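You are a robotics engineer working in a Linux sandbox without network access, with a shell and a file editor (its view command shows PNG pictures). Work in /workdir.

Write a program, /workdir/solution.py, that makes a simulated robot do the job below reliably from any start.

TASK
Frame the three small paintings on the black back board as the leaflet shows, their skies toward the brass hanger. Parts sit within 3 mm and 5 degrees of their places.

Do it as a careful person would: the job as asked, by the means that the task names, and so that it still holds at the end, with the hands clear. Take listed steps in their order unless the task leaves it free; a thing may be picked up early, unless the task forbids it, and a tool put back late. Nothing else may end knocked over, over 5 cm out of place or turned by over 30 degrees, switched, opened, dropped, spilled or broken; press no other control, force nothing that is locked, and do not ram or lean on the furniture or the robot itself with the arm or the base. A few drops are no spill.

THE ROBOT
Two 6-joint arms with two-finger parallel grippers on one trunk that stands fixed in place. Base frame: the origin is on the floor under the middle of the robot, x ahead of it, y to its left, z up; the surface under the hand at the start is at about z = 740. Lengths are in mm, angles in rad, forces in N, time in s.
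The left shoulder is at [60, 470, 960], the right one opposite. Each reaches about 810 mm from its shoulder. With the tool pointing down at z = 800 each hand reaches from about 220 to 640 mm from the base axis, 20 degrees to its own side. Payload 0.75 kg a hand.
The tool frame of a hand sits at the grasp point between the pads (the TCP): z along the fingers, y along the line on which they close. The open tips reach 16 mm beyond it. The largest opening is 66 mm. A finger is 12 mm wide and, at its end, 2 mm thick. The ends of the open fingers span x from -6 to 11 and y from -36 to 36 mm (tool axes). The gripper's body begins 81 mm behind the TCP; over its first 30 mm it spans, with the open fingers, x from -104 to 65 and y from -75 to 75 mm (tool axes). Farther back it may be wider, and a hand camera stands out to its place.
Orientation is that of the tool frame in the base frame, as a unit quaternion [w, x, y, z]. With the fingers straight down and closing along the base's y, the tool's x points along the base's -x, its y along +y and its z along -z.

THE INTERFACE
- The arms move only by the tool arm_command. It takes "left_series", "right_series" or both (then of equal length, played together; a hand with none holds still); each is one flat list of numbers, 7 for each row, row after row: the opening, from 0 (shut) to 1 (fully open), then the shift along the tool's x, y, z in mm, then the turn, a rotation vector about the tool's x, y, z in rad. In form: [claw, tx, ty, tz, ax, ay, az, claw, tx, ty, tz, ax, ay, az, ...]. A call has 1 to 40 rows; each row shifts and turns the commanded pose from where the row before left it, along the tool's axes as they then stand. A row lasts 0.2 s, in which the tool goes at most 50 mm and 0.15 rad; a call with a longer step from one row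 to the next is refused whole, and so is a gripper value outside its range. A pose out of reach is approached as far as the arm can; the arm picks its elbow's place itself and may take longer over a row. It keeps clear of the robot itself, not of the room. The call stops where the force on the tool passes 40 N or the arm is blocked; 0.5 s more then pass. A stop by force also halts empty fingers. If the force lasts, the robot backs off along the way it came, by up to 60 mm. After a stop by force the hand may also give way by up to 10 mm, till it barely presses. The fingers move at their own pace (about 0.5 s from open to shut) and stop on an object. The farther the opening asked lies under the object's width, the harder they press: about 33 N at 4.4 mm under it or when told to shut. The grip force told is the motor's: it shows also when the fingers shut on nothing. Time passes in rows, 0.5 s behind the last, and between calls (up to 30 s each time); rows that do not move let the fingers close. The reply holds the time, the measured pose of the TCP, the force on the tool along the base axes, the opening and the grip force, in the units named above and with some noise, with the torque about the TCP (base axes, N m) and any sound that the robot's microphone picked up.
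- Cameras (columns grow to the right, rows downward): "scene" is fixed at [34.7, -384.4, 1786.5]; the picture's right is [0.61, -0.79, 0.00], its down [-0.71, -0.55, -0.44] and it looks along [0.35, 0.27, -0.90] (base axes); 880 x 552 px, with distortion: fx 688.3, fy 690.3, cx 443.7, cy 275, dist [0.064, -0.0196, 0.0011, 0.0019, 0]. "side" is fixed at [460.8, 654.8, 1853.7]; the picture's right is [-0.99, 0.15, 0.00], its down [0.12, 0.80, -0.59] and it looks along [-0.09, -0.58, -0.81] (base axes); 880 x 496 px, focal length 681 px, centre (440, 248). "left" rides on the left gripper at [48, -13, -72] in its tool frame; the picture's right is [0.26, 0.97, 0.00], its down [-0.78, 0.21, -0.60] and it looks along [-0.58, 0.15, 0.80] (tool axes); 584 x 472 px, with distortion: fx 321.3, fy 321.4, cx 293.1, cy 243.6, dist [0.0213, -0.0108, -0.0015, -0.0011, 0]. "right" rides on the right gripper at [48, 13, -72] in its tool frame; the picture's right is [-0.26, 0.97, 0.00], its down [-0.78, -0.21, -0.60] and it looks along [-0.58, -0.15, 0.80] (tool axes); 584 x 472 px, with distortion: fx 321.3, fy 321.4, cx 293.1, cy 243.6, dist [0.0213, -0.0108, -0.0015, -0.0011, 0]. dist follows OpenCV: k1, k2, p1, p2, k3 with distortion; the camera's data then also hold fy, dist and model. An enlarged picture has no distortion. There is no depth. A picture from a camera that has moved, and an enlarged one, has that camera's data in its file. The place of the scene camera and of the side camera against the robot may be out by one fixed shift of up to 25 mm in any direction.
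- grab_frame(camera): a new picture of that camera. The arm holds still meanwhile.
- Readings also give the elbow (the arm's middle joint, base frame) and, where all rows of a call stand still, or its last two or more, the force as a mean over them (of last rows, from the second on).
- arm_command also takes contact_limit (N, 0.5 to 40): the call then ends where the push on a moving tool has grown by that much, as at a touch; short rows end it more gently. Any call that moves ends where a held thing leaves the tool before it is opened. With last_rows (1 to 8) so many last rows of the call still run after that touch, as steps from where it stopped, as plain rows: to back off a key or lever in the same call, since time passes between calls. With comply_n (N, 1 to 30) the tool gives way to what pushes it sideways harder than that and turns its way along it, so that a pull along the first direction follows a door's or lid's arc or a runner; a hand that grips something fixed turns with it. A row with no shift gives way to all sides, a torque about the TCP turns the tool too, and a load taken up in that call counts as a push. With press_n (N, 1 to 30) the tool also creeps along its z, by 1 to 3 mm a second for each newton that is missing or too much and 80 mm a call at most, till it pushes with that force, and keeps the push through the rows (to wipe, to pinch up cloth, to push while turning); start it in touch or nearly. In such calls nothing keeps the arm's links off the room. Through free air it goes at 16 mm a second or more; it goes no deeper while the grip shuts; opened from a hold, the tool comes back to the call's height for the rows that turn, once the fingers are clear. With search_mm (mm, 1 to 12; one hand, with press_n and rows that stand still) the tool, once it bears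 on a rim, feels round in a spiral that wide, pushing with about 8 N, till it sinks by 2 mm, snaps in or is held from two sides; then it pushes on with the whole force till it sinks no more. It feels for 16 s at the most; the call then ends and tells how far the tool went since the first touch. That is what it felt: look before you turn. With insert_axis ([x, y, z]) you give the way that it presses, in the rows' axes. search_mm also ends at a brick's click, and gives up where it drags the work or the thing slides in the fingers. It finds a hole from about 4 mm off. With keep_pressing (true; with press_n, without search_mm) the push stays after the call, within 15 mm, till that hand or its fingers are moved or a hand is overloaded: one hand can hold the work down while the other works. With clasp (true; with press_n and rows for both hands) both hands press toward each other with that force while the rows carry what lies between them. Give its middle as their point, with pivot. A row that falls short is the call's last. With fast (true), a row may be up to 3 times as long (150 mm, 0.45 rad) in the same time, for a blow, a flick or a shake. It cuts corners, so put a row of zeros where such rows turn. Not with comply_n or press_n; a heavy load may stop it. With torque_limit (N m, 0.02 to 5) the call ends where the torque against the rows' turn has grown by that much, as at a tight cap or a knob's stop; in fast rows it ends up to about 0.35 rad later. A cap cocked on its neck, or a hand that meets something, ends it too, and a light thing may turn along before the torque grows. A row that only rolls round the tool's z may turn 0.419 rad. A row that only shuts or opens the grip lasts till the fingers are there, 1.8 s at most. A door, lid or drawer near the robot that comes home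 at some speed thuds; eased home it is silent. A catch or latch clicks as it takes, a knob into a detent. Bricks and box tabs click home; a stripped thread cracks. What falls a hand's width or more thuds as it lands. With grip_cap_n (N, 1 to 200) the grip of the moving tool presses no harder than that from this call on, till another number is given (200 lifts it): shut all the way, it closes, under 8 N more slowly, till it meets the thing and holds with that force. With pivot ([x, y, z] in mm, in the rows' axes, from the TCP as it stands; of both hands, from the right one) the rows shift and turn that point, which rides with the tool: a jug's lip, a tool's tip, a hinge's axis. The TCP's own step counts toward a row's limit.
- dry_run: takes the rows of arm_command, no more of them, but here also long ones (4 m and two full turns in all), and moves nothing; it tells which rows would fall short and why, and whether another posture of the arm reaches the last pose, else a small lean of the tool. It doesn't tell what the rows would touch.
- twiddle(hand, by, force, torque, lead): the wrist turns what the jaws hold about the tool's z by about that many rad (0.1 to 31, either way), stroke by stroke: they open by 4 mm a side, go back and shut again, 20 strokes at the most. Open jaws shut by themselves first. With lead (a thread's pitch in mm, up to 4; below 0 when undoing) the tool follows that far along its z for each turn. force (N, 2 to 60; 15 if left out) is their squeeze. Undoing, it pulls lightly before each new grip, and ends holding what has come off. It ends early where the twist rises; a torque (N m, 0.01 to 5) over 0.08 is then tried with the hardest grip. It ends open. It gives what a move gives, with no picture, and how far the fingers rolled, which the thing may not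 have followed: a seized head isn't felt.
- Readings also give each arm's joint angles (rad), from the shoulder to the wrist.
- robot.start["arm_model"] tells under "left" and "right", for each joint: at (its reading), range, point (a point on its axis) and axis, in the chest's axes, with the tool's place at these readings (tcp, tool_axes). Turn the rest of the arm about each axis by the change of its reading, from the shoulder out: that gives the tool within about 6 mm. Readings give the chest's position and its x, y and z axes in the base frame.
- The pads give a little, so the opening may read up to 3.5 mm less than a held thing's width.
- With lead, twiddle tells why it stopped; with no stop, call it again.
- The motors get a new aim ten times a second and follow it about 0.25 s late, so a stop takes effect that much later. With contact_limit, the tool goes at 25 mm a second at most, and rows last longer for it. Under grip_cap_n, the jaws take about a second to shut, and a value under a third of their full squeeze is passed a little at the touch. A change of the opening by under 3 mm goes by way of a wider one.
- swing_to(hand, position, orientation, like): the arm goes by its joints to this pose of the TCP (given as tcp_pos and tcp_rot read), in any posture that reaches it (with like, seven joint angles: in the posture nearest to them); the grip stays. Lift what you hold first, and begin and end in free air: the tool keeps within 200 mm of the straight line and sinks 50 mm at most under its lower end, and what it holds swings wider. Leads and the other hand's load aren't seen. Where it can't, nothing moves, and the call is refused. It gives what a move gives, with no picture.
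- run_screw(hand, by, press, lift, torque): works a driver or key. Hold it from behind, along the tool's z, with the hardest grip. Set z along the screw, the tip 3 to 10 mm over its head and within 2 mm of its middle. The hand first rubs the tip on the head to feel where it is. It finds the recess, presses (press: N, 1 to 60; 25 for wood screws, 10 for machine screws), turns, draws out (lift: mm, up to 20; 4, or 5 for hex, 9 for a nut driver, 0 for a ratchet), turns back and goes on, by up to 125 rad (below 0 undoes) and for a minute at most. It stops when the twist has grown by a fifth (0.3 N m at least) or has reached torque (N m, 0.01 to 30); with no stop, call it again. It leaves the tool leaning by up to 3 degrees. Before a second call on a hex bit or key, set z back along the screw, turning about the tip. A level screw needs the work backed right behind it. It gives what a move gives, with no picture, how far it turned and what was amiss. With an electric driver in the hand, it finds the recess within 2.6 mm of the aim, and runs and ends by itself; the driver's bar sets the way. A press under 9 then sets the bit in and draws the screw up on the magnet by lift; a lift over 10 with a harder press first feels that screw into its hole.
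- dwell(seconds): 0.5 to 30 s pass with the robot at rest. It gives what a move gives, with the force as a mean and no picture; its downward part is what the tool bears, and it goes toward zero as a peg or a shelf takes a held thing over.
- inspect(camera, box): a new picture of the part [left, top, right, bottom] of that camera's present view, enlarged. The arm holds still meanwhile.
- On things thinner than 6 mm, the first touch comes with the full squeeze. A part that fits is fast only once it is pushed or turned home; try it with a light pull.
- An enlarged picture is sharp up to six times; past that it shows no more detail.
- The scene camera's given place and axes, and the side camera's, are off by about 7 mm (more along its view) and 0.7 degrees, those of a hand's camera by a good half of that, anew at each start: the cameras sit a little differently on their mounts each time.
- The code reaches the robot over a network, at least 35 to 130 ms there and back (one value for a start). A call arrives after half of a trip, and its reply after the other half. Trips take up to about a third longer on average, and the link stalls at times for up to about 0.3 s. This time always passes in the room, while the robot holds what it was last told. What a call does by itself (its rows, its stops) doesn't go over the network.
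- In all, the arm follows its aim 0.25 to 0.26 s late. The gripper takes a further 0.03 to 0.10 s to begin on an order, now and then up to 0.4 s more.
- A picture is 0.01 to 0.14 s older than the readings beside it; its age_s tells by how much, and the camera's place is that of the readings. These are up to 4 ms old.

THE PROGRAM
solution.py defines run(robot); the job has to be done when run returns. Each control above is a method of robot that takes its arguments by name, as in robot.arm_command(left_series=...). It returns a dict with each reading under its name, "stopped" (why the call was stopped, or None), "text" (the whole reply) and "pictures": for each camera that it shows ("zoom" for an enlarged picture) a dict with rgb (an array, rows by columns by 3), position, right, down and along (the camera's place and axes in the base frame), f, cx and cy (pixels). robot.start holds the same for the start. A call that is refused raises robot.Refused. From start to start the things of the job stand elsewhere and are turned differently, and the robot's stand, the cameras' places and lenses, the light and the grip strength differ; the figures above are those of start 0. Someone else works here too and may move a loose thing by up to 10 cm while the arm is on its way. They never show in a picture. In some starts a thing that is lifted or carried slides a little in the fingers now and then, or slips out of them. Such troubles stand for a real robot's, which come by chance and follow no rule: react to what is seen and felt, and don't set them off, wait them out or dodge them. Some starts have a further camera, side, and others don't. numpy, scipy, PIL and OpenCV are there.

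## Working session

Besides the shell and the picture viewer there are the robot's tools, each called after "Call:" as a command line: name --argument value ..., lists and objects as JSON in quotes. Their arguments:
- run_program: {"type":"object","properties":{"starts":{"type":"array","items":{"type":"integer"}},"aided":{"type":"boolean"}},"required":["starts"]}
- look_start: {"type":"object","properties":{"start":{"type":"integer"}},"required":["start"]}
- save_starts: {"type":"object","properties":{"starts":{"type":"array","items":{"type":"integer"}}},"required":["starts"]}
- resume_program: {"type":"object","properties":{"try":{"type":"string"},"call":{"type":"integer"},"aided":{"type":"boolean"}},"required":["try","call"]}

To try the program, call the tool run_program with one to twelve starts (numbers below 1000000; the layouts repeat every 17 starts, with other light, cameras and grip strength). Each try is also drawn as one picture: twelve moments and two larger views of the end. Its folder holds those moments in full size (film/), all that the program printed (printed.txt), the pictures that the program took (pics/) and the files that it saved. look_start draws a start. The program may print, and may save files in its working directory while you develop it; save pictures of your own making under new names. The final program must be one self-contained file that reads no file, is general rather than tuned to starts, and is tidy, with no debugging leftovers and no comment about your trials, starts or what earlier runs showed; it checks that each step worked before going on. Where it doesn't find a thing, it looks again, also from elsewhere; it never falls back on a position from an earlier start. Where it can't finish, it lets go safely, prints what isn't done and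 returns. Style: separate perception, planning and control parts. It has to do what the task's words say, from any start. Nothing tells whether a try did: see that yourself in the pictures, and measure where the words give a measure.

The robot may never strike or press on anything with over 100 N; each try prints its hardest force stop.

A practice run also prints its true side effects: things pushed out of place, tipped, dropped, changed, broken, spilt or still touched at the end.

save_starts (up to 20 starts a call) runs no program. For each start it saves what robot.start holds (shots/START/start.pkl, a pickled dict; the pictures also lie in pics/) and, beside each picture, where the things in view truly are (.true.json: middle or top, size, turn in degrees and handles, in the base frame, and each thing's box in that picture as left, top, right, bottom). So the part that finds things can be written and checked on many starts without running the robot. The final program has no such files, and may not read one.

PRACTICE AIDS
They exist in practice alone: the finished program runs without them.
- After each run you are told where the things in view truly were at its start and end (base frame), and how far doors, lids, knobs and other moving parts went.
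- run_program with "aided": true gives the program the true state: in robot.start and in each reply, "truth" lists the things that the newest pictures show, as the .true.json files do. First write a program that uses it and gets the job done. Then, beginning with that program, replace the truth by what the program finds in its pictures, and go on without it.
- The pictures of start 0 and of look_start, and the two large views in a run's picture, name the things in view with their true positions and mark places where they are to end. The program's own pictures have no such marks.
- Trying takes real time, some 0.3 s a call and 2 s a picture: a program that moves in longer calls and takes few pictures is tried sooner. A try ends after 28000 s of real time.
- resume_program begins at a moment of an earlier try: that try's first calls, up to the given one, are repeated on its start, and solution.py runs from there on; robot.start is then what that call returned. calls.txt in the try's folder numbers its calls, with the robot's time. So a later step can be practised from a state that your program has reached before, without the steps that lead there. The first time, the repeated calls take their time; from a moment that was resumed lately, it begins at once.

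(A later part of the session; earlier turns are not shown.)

```bash
cd /workdir && ls runs/011_start17 && cat runs/011_start17/log.txt | head -100
```

```text
calls.txt
film
film.png
fit_005.jpg
fit_006.jpg
fit_007.jpg
fit_008.jpg
fit_009.jpg
fit_010.jpg
fit_011.jpg
fit_012.jpg
fit_013.jpg
fit_014.jpg
fit_015.jpg
fit_018.jpg
fit_020.jpg
fit_022.jpg
fit_028.jpg
log.txt
pics
printed.txt
solution.py
[0]   mount left True [ 1.41  1.87 -8.53 -0.01  0.05 -0.09] joints [0. 0. 0. 0. 0. 0.]
[0]   mount right True [ 0.51 -0.29  8.47  0.03 -0.03  0.08] joints [0. 0. 0. 0. 0. 0.]
[5]   fit scene back  sup 1.00 wk 0.99 n 421 lk 0.96 v 1.00 d [-0.59 -4.9  26.16 -0.    0.68 -0.06]
[5]   fit scene back  sup 0.96 wk 0.95 n 401 lk 0.88 v 1.00 d [ 0.58  4.91 26.19 -0.02 -0.68 -0.06]
[5]      surprise 3 sd [16.13 16.05  0.15  0.05  0.05  0.71] err [-6.1 -6.6  0.  -0.   0.  -0.1]
[6]   fit scene fores sup 0.99 wk 0.98 n 177 lk 0.76 v 1.00 d [ 3.58  1.48 -7.99 -0.52  0.32 -4.88]
[6]   fit scene fores sup 0.88 wk 0.82 n 159 lk 0.14 v 1.00 d [-2.43  0.56 -0.81  0.5  -0.04 -4.81]
[6]      surprise 5 sd [15.79 15.43  0.15  0.05  0.05  0.71] err [-5.9  9.7 -0.  -0.   0.   0.1]
[7]   fit scene lake  sup 1.00 wk 1.00 n 182 lk 0.87 v 1.00 d [ 0.41 -0.22 -3.93  0.67 -0.12  3.01]
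[7]   fit scene lake  sup 0.95 wk 0.92 n 173 lk 0.48 v 1.00 d [-0.34  0.47 -4.74 -0.63  0.27  2.97]
[7]      surprise 5 sd [15.14 14.94  0.15  0.05  0.05  0.7 ] err [  0.5 -16.   -0.    0.   -0.   -0. ]
[8]   fit scene field sup 0.97 wk 0.96 n 172 lk 0.86 v 1.00 d [ 1.38 -1.34 -0.83 -0.07  0.39 -2.33]
[8]   fit scene field sup 0.88 wk 0.87 n 156 lk 0.17 v 1.00 d [-1.43  1.35 -0.64 -0.33 -0.73 -2.27]
[8]      surprise 1 sd [14.88 14.46  0.15  0.05  0.05  0.7 ] err [-13.2  -2.7  -0.   -0.    0.   -0.4]
[9]   fit scene long  sup 0.97 wk 0.88 n 149 lk 0.73 v 1.00 d [-0.62  0.29  7.6  -0.77  0.13  0.93]
[9]   fit scene long  sup 0.38 wk 0.08 n 81 lk 0.09 v 1.00 d [ 0.79  4.76 29.35 -0.52 -0.09  0.95]
[9]      surprise 10 sd [13.84 13.86  0.15  0.05  0.05  0.7 ] err [-10.8  -6.1   0.   -0.    0.   -0.1]
[10]   fit scene long  sup 0.53 wk 0.05 n 103 lk 0.57 v 1.00 d [ 0.07  2.05  9.89 -0.19  0.01 -1.83]
[10]   fit scene long  sup 0.40 wk 0.07 n 61 lk 0.20 v 1.00 d [-0.   -0.02 -5.   -1.42  0.06 -1.89]
[11]   fit scene long  sup 0.60 wk 0.60 n 118 lk 0.61 v 1.00 d [ 6.28 -0.29 11.34 -0.08  0.4  -1.9 ]
[11]   fit scene long  sup 0.40 wk 0.07 n 61 lk 0.19 v 1.00 d [ 2.02  2.21 -4.64 -1.48  0.1  -1.82]
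[12]   fit scene long  sup 0.53 wk 0.05 n 96 lk 0.59 v 1.00 d [ 4.45  1.63  8.26 -0.31  0.06 -1.23]
[12]   fit scene long  sup 0.39 wk 0.12 n 73 lk 0.27 v 1.00 d [  1.82   2.57 -15.61  -1.41   0.12  -1.17]
[13]   fit scene long  sup 0.98 wk 0.97 n 202 lk 0.86 v 1.00 d [-4.04  2.01  3.74 -0.54 -1.12 -1.3 ]
[13]   fit scene long  sup 0.63 wk 0.05 n 134 lk 0.40 v 1.00 d [  6.19   7.34 -25.4   -2.63   0.05  -1.68]
[13]      surprise 2 sd [14.17 13.82  0.15  0.05  0.05  0.7 ] err [ 5.  12.8 -0.  -0.  -0.   0.3]
[14]   fit scene short sup 0.99 wk 0.97 n 167 lk 0.91 v 1.00 d [-2.32  1.33  6.65 -0.07  0.99 -2.  ]
[14]   fit scene short sup 0.55 wk 0.04 n 80 lk 0.24 v 1.00 d [-3.99 -0.27  0.11 -2.13 -0.01 -1.87]
[14]      surprise 2 sd [13.36 13.36  0.15  0.05  0.05  0.69] err [-5.  11.7  0.   0.   0.   0.1]
[15]   fit scene short sup 0.98 wk 0.94 n 167 lk 0.87 v 1.00 d [ 1.84  3.09  4.92 -0.16  0.94 -1.41]
[15]   fit scene short sup 0.55 wk 0.04 n 81 lk 0.29 v 1.00 d [ 2.99 -1.89 -2.38 -2.35  0.04 -1.25]
[15]      surprise 2 sd [13.15 12.96  0.15  0.05  0.05  0.69] err [-5.3 12.   0.   0.   0.  -0.2]
[17]   mv l n31 to [352. -21. 970.] miss [ -3.6   2.3 -11. ] dq [ 2090  1033 -1018   -12  -280     6] e [ 6.3  5.4 23.5 -8.7 -4.9  7.2] play [ 4 14  9  9  6  7]
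[18]   mount left True [ 2.79  0.89 -4.56  0.   -0.05  0.04] joints [0. 0. 0. 0. 0. 0.]
[18]   fit left back  sup 0.98 wk 0.98 n 216 lk 0.92 v 0.91 d [-1.3  -2.72  5.17  2.11 -1.66 -2.81]
[18]   fit left back  sup 0.93 wk 0.86 n 204 lk 0.88 v 0.91 d [ 1.3   2.73  5.17 -2.11  1.66 -2.81]
[18]      surprise 4 sd [2.92 8.15 0.15 0.05 0.05 0.67] err [ 1.5 -3.3 -0.   0.   0.  -0.2]
[18]   fit left short sup 0.95 wk 0.84 n 29 lk 0.74 v 1.00 d [ 0.3   0.07 -1.59  0.07 -0.05  0.01]
[18]      surprise 3 sd [8.28 4.51 0.15 0.05 0.05 0.67] err [-3.2 -3.9 -0.   0.   0.   0. ]
[19]   mv l n7 to [345.  -9. 910.] miss [3.3 1.3 0.1] dq [ 20 103 -28 -65  34 483] e [ -2.5   3.1  -5.7 -10.9   3.5   0.3] play [ 4 14  9  9  6  7]
[20]   mount left True [ 2.38  1.3  -5.96  0.04 -0.03 -0.03] joints [-9. -3.  5. 23. 29. 35.]
[20]   fit left back  sup 0.97 wk 0.95 n 176 lk 0.90 v 0.68 d [-1.79  0.15  0.11  0.05 -0.1  -0.01]
[20]      surprise 4 sd [2.5  7.7  0.15 0.05 0.05 0.63] err [ 1.8 -4.1  0.1  0.   0.  -0.1]
[20]   fit left fores sup 1.00 wk 1.00 n 71 lk 0.83 v 0.94 d [ 0.6  -0.26 -3.09 -0.45  0.08 -0.12]
[20]      surprise 5 sd [6.35 4.44 0.15 0.05 0.05 0.64] err [-3.6 -1.1 -0.  -0.   0.   0.1]
[21]   mv l n15 to [368. -47. 910.] miss [ 0.1 -2.4 -0.2] dq [  -77    19     3   268  -231 -1148] e [-0.9  5.8 -8.  10.6 -2.1 -2.5] play [ 4 14  9  9  6  7]
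[22]   mount left True [ 2.14  1.43 -6.71  0.04 -0.01 -0.06] joints [-7. -6.  8. 19. 32. 38.]
[22]   fit left back  sup 0.99 wk 0.99 n 235 lk 0.93 v 0.80 d [ 0.44 -1.11  1.77  0.26 -0.13  0.04]
[22]      surprise 6 sd [2.24 6.91 0.15 0.05 0.05 0.56] err [ 0.3 -2.9  0.1  0.   0.  -0.3]
[22]   fit left long  sup 0.95 wk 0.95 n 36 lk 0.82 v 1.00 d [ 0.29 -0.29 -1.55 -0.04 -0.12  0.11]
[22]      surprise 2 sd [8.7  5.4  0.15 0.05 0.05 0.57] err [-3.   3.8 -0.  -0.  -0.   0.2]
[22]   fit left short sup 1.00 wk 1.00 n 41 lk 0.85 v 0.96 d [ 0.28  0.23 -0.57 -0.11  0.    0.03]
[22]      surprise 2 sd [7.77 4.1  0.14 0.05 0.05 0.57] err [-3.5 -1.3 -0.1  0.   0.  -0. ]
[22]   fit left short sup 1.00 wk 1.00 n 29 lk 0.85 v 1.00 d [ 0.2   0.11 -0.49 -0.08 -0.06 -0.  ]
[22]      surprise 1 sd [8.22 3.78 0.14 0.05 0.05 0.57] err [-4.1 -1.1 -0.  -0.   0.  -0.4]
[23]   mv l n3 to [370. -48. 958.] miss [ 1.   2.6 -3.4] dq [   0  -18 -133  -12  149   33] e [ -0.1   6.5  -4.7 -12.8  12.5   6.5] play [ 4 16  9  4  6  5]
[24]   mv l n9 to [ 322.   37. 1000.] miss [-0.6 -0.2 -0.8] dq [  60 -191  147 -190  328  590] e [ 0.9  0.1  2.5  1.1 -1.7 -4. ] play [ 3 16  9  4  6  5]
[27]   mv r n26 to [ 419. -140.  970.] miss [-1.  -4.1 -8.7] dq [1792  726 -502  -10 -479    5] e [-3.  10.3 10.3 -4.8  4.5  5. ] play [ 4 14  9  8  6  7]
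[28]   mount right True [ 0.54 -0.27  8.59  0.05 -0.05  0.13] joints [0. 0. 0. 0. 0. 0.]
[28]   fit right back  sup 0.96 wk 0.93 n 140 lk 0.97 v 0.52 d [ 2.89 -3.01  4.31 -1.43  3.58  1.99]
[28]   fit right back  sup 0.93 wk 0.93 n 126 lk 0.94 v 0.52 d [-2.88  3.01  4.29  1.4  -3.58  1.99]
[28]   fit right back  sup 0.37 wk 0.29 n 59 lk 0.56 v 0.49 d [  4.97 -10.11  21.77  -3.95   6.41   3.44]
[28]   fit right back  sup 0.41 wk 0.30 n 63 lk 0.58 v 0.49 d [-4.98 10.12 21.78  3.98 -6.4   3.46]
[28]   fit right back  sup 0.60 wk 0.58 n 64 lk 0.66 v 0.43 d [ -0.85  -4.86 -14.21  -2.8    0.61  -0.06]
[28]   fit right back  sup 0.50 wk 0.46 n 59 lk 0.62 v 0.43 d [  0.85   4.86 -14.2    2.81  -0.61  -0.06]
[28] Traceback (most recent call last):
  File "solution.py", line 1588, in run
    try: _run(_Robot(robot))
         ~~~~^^^^^^^^^^^^^^^
  File "solution.py", line 1527, in run
    Job(robot).run()
    ~~~~~~~~~~~~~~^^
  File "solution.py", line 1519, in run
    self.calibrate(side)
    ~~~~~~~~~~~~~~^^^^^^
  File "solution.py", line 1386, in calibrate
    raise Trouble("the board is not where it was seen")
<run_path>.Trouble: the board is not where it was seen

[28] real time 39.911953926086426 cpu 6.770924565
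```

```bash
cd /workdir && cat src/00_head.py src/10_shapes.py src/15_things.py src/20_kin.py
```

```text
"""Frame the triptych: three paintings onto the back board, then the long and the short mouldings.

Sections: geometry and shapes, kinematics, perception, planning, control, the job.
Lengths are in mm and angles in rad. Poses are 4 x 4 matrices in the base frame unless named otherwise.
"""
import itertools

import cv2
import numpy as np
from scipy.fft import irfft2, next_fast_len, rfft2
from scipy.ndimage import gaussian_filter1d, maximum_filter1d
from scipy.spatial.transform import Rotation

deg = np.radians


# ======================================================================================================
# Geometry
# ======================================================================================================

def rot(axis, angle):
    """The rotation about an axis, for one angle or an array of them."""
    c, s = np.cos(angle), np.sin(angle)
    i, j = {"x": (1, 2), "y": (2, 0), "z": (0, 1)}[axis]
    matrix = np.tile(np.eye(3), (*np.shape(angle), 1, 1))
    matrix[..., i, i], matrix[..., i, j], matrix[..., j, i], matrix[..., j, j] = c, -s, s, c
    return matrix


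def pose(position=(0, 0, 0), rotation=np.eye(3)):
    matrix = np.tile(np.eye(4), (*np.shape(position)[:-1], 1, 1))
    matrix[..., :3, 3], matrix[..., :3, :3] = position, rotation
    return matrix


def flat_pose(x, y, z, yaw):
    return pose(np.stack(np.broadcast_arrays(x, y, z), -1), rot("z", yaw))


def inverse(matrix):
    back = np.swapaxes(matrix[..., :3, :3], -1, -2)
    return pose(-(back @ matrix[..., :3, 3:])[..., 0], back)


def apply(matrix, points):
    """Points carried by a pose. With many poses, the points form a list and each pose carries all of them."""
    shift = matrix[:3, 3] if matrix.ndim == 2 else matrix[..., None, :3, 3]
    return np.asarray(points, float) @ np.swapaxes(matrix[..., :3, :3], -1, -2) + shift


def yaw_of(matrix):
    return np.arctan2(matrix[..., 1, 0] - matrix[..., 0, 1], matrix[..., 0, 0] + matrix[..., 1, 1])


def tilt_of(matrix):
    return np.arccos(np.clip(matrix[2, 2], -1, 1))


def wrap(angle):
    return (angle + np.pi) % (2 * np.pi) - np.pi


def nudged(matrix, step):
    """The pose moved by step = (shift, rotation vector), both along its own axes."""
    return matrix @ pose(step[:3], Rotation.from_rotvec(step[3:]).as_matrix())


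def difference(start, end):
    """The step that nudges start into end."""
    relative = inverse(start) @ end
    return np.r_[relative[:3, 3], Rotation.from_matrix(relative[:3, :3]).as_rotvec()]


def adjoint(matrix):
    """Turns a step along a pose's own axes into the same motion along the axes in which the pose is given."""
    turn = matrix[:3, :3]
    return np.block([[turn, np.cross(matrix[:3, 3], turn.T).T], [np.zeros((3, 3)), turn]])


def spread(shift, turn):
    """A covariance of steps from their standard deviations in mm and degrees."""
    return np.diag(np.r_[np.ones(3) * shift, deg(np.ones(3) * turn)] ** 2)


def flattened(matrix, z):
    return flat_pose(matrix[0, 3], matrix[1, 3], z, yaw_of(matrix))


def raised(matrix, height):
    return pose((0, 0, height)) @ matrix


def rectangle(x0, x1, y0, y1):
    return np.array([(x0, y0), (x1, y0), (x1, y1), (x0, y1)], float)


def ring(outline, z):
    return np.c_[outline, np.full(len(outline), float(z))]


class Solid:
    """A convex solid through stacked rings of corners, with the colours that its faces roughly show.

    The rings listed as faint lie in shade or between like colours, so their edges are not looked for.
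    """

    def __init__(self, rings, top, side=None, paint=None, faint=()):
        rings = np.array(rings, float)
        levels, count = rings.shape[:2]
        faces = [rings[0], rings[-1]]
        faces += [rings[[k, k, k + 1, k + 1], [i, (i + 1) % count, (i + 1) % count, i]]
                  for k in range(levels - 1) for i in range(count)]
        centres = np.array([face.mean(0) for face in faces])
        normals = np.array([np.cross(face, np.roll(face, -1, 0)).sum(0) for face in faces])
        normals /= np.linalg.norm(normals, axis=1, keepdims=True)
        self.corners = rings.reshape(-1, 3)
        normals *= np.sign(((centres - self.corners.mean(0)) * normals).sum(1))[:, None]
        self.normals, self.offsets = normals, (normals * centres).sum(1)
        lit = np.clip(normals[:, 2:], 0, 1)
        self.colours = lit * np.array(top) + (1 - lit) * np.array(0.5 * np.array(top) if side is None else side)
        self.paint = paint
        edges, self.edge_faces = [], []
        for k, i in itertools.product(range(levels), range(count)):
            if k not in faint:
                edges.append(rings[k, [i, (i + 1) % count]])
                below, above = 2 + (k - 1) * count + i, 2 + k * count + i
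                self.edge_faces.append((below if k else 0, above if k < levels - 1 else 1))
            if k < levels - 1:
                edges.append(rings[[k, k + 1], i])
                self.edge_faces.append((2 + k * count + (i - 1) % count, 2 + k * count + i))
        self.edges, self.edge_faces = np.array(edges), np.array(self.edge_faces)

    def cast(self, origin, rays):
        """Distance along each ray to the solid (inf for a miss) and the face that it enters."""
        slope = rays @ self.normals.T
        slope[np.abs(slope) < 1e-9] = 1e-9
        distance = (self.offsets - self.normals @ origin) / slope
        entering = np.where(slope < 0, distance, -np.inf)
        face = entering.argmax(1)
        near = entering[np.arange(len(rays)), face]
        hit = (near > 0) & (near < np.where(slope > 0, distance, np.inf).min(1))
        return np.where(hit, near, np.inf), face

    def colour_at(self, faces, points):
        colours = self.colours[faces]
        if self.paint is not None:
            colours = np.where((faces == 1)[:, None], self.paint(points), colours)
        return colours


# ======================================================================================================
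# Shapes of the things and of the fingers
# ======================================================================================================

TABLE = 740.0
TABLE_COLOUR = (150, 152, 152)
SLAB = 8.3
BLOCK_TOP = 15.6
PIN_TOP = 21.0
FINGER_TIP = 15.6


class Kind:
    """A kind of thing. Its frame sits under its middle, with x along its length."""

    def __init__(self, name, solids, half, height):
        self.name, self.solids, self.half, self.height = name, solids, np.array(half, float), height
        self.bounds = np.abs(np.concatenate([solid.corners for solid in solids])[:, :2]).max(0)


def painting(name, side, borders, colours):
    """A painting with its sky toward +x; the colours are those of its bands between the borders."""
    outline = rectangle(-48, 48, -27, 27)

    def paint(points):
        return np.array(colours, float)[np.searchsorted(borders, points[:, 0])]

    return Kind(name, [Solid([ring(outline, 0), ring(outline, 18)], colours[0], side, paint)], (48, 27), 18.0)


def moulding(name, half):
    """A mitred moulding with its gold lip toward +y."""
    def mitred(y0, y1):
        return np.array([(y0 + 11 - half, y0), (half - 11 - y0, y0), (half - 11 - y1, y1), (y1 + 11 - half, y1)])

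    body, lip = mitred(-10.96, 10.96), mitred(6.12, 10.38)
    return Kind(name, [Solid([ring(body, 0), ring(body, 19)], (115, 85, 75), (50, 35, 28)),
                       Solid([ring(lip, 19), ring(lip, 20.6)], (240, 205, 105), (150, 110, 35))], (half, 11), 20.6)


def back_board():
    """The board with its hanger toward +y, three blocks and eight pins."""
    slab, hanger = rectangle(-132.9, 132.9, -83.9, 83.9), rectangle(-14, 14, 83.9, 110)
    solids = [Solid([ring(slab, 0), ring(slab, SLAB)], (70, 68, 68), (30, 30, 30)),
              Solid([ring(hanger, 0), ring(hanger, 3.2)], (190, 145, 50))]
    for x in (-70, 0, 70):
        foot, top = rectangle(x - 19.65, x + 19.65, -40.7, 40.7), rectangle(x - 17.85, x + 17.85, -38.9, 38.9)
        solids.append(Solid([ring(foot, SLAB), ring(foot, 12.9), ring(top, BLOCK_TOP)],
                            (235, 190, 135), (150, 110, 70), faint=(0,)))
    angles = np.arange(10) * np.pi / 5
    circle = np.c_[np.cos(angles), np.sin(angles)]
    for place, signs in itertools.product(((85, 73), (122, 42)), itertools.product((-1, 1), repeat=2)):
        centre = np.multiply(place, signs)
        solids.append(Solid([ring(centre + radius * circle, z) for radius, z in ((3, SLAB), (3, 16.8), (2.25, 18.4))],
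                            (215, 170, 120), (190, 145, 100), faint=(0,)))
    return Kind("back board", solids, (133, 84), PIN_TOP)


def fingers(opening):
    """The two finger wedges in the tool's frame, then two rough solids for what the fingers' roots hide."""
    dark, solids = (35, 35, 33), []
    tip, root = rectangle(-2.35, 7.6, 0, 1.78), rectangle(-20.25, 17.78, 4.91, 24.03)
    for sign in (1, -1):
        solids.append(Solid([ring((outline + (0, opening / 2)) * (1, sign), z)
                             for outline, z in ((tip, FINGER_TIP), (root, -35))], dark, dark))
    x, z = np.array([(18, -33), (24.5, -38), (27.5, -46), (26, -55), (22, -75), (-26, -75), (-27, -50), (-19.5, -33)]).T
    for sign in (1, -1):
        solids.append(Solid([np.c_[x, np.full(len(x), sign * (opening / 2 + y)), z] for y in (5, 26)],
                            dark, dark, faint=(0, 1)))
    return solids


BOARD = back_board()
FOREST = painting("forest painting", (27, 56, 32), (12, 18, 34),
                  ((80, 148, 88), (90, 120, 135), (170, 202, 205), (150, 195, 230)))
LAKE = painting("lake painting", (23, 43, 79), (1, 18), ((100, 158, 228), (115, 132, 195), (190, 220, 250)))
FIELD = painting("field painting", (106, 86, 23), (7, 14), ((250, 220, 73), (120, 130, 160), (243, 230, 180)))
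LONG = moulding("long moulding", 131.8)
SHORT = moulding("short moulding", 82.9)
PAINTINGS = (FOREST, LAKE, FIELD)

# The leaflet's steps: each lists its parts with their places in the board's frame.
STEPS = (
    [(kind, flat_pose(x, 0, SLAB, deg(90))) for kind, x in zip(PAINTINGS, (-70, 0, 70))],
    [(LONG, flat_pose(0, -73, SLAB, 0)), (LONG, flat_pose(0, 73, SLAB, deg(180)))],
    [(SHORT, flat_pose(-122, 0, SLAB, deg(-90))), (SHORT, flat_pose(122, 0, SLAB, deg(90)))],
)

CAMERA_MOUNT = {
    "left": pose((48.2, -12.7, -73.2), Rotation.from_rotvec([-0.5441, -0.4186, 1.2652]).as_matrix()),
    "right": pose((48.4, 12.9, -72.9), Rotation.from_rotvec([-0.4477, -0.5830, 1.7601]).as_matrix()),
}

# ======================================================================================================
# Kinematics
# ======================================================================================================

SIDES = ("left", "right")
MIRROR = {"left": -1, "right": 1}
SHOULDER = {"left": np.array([60.0, 470.0, 960.0]), "right": np.array([60.0, -470.0, 960.0])}
UPPER_ARM = np.array([59.55, 0.0, 300.0])
FOREARM = 300.0
HAND = 199.75
JOINT_LOW = np.array([-3.05, -1.81, 0.23, -3.05, -1.83, -3.05])
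JOINT_HIGH = np.array([3.05, 1.22, 3.10, 3.05, 2.19, 3.05])


def chain(side, joints):
    """The points and axes of the six joints, and the tool's pose."""
    sign = MIRROR[side]
    point, turn, points, axes = SHOULDER[side], np.eye(3), [], []
    links = ((0, 0, 0), UPPER_ARM, (0, 0, FOREARM), (0, 0, 0), (0, 0, 0), (0, 0, HAND))
    for angle, axis, link in zip(joints, "zyyzyz", links):
        points.append(point)
        axes.append(sign * turn[:, 2] if axis == "z" else turn[:, 1])
        turn = turn @ rot(axis, sign * angle if axis == "z" else angle)
        point = point + turn @ link
    return np.array(points), np.array(axes), pose(point, turn)


def forward(side, joints):
    return chain(side, joints)[2]


def wrist_of(side, tool):
    return tool[..., :3, 3] - HAND * tool[..., :3, 2] - SHOULDER[side]


def joints_for(side, tool):
    """Joint angles for one pose or many, with the elbow up; stretched where a pose is out of reach."""
    sign, (x, y, z) = MIRROR[side], np.moveaxis(wrist_of(side, tool), -1, 0)
    upper, kink = np.linalg.norm(UPPER_ARM), np.arctan2(UPPER_ARM[0], UPPER_ARM[2])
    waist = np.arctan2(y, x)
    bend = np.arccos(np.clip((x * x + y * y + z * z - upper ** 2 - FOREARM ** 2) / (2 * upper * FOREARM), -1, 1))
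    lift = np.arctan2(np.hypot(x, y), z) - np.arctan2(FOREARM * np.sin(bend), upper + FOREARM * np.cos(bend))
    rest = rot("y", -lift - bend) @ rot("z", -waist) @ tool[..., :3, :3]
    return np.stack([sign * waist, lift - kink, bend + kink, sign * np.arctan2(rest[..., 1, 2], rest[..., 0, 2]),
                     np.arccos(np.clip(rest[..., 2, 2], -1, 1)),
                     sign * np.arctan2(rest[..., 2, 1], -rest[..., 2, 0])], -1)


def tool_jacobian(side, joints):
    """The tool's step, along its own axes, per radian of each joint."""
    points, axes, tool = chain(side, joints)
    return np.r_[(np.cross(axes, tool[:3, 3] - points) @ tool[:3, :3]).T, (axes @ tool[:3, :3]).T]



def joints_in(reading, side):
    """The joint angles of a reading, sharpened by its finer figures for the tool's pose."""
    joints = np.delete(np.array(reading[side + "_joint angles"], float), 2)
    tool = pose(reading[side + "_tcp_pos"], Rotation.from_quat(np.roll(reading[side + "_tcp_rot"], -1)).as_matrix())
    weight = np.repeat((1 / 0.1, 1 / 0.001), 3)
    system = np.r_[weight[:, None] * tool_jacobian(side, joints), np.eye(6) / 0.001]
    miss = np.r_[weight * difference(forward(side, joints), tool), np.zeros(6)]
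    return joints + np.linalg.lstsq(system, miss, rcond=None)[0]
```

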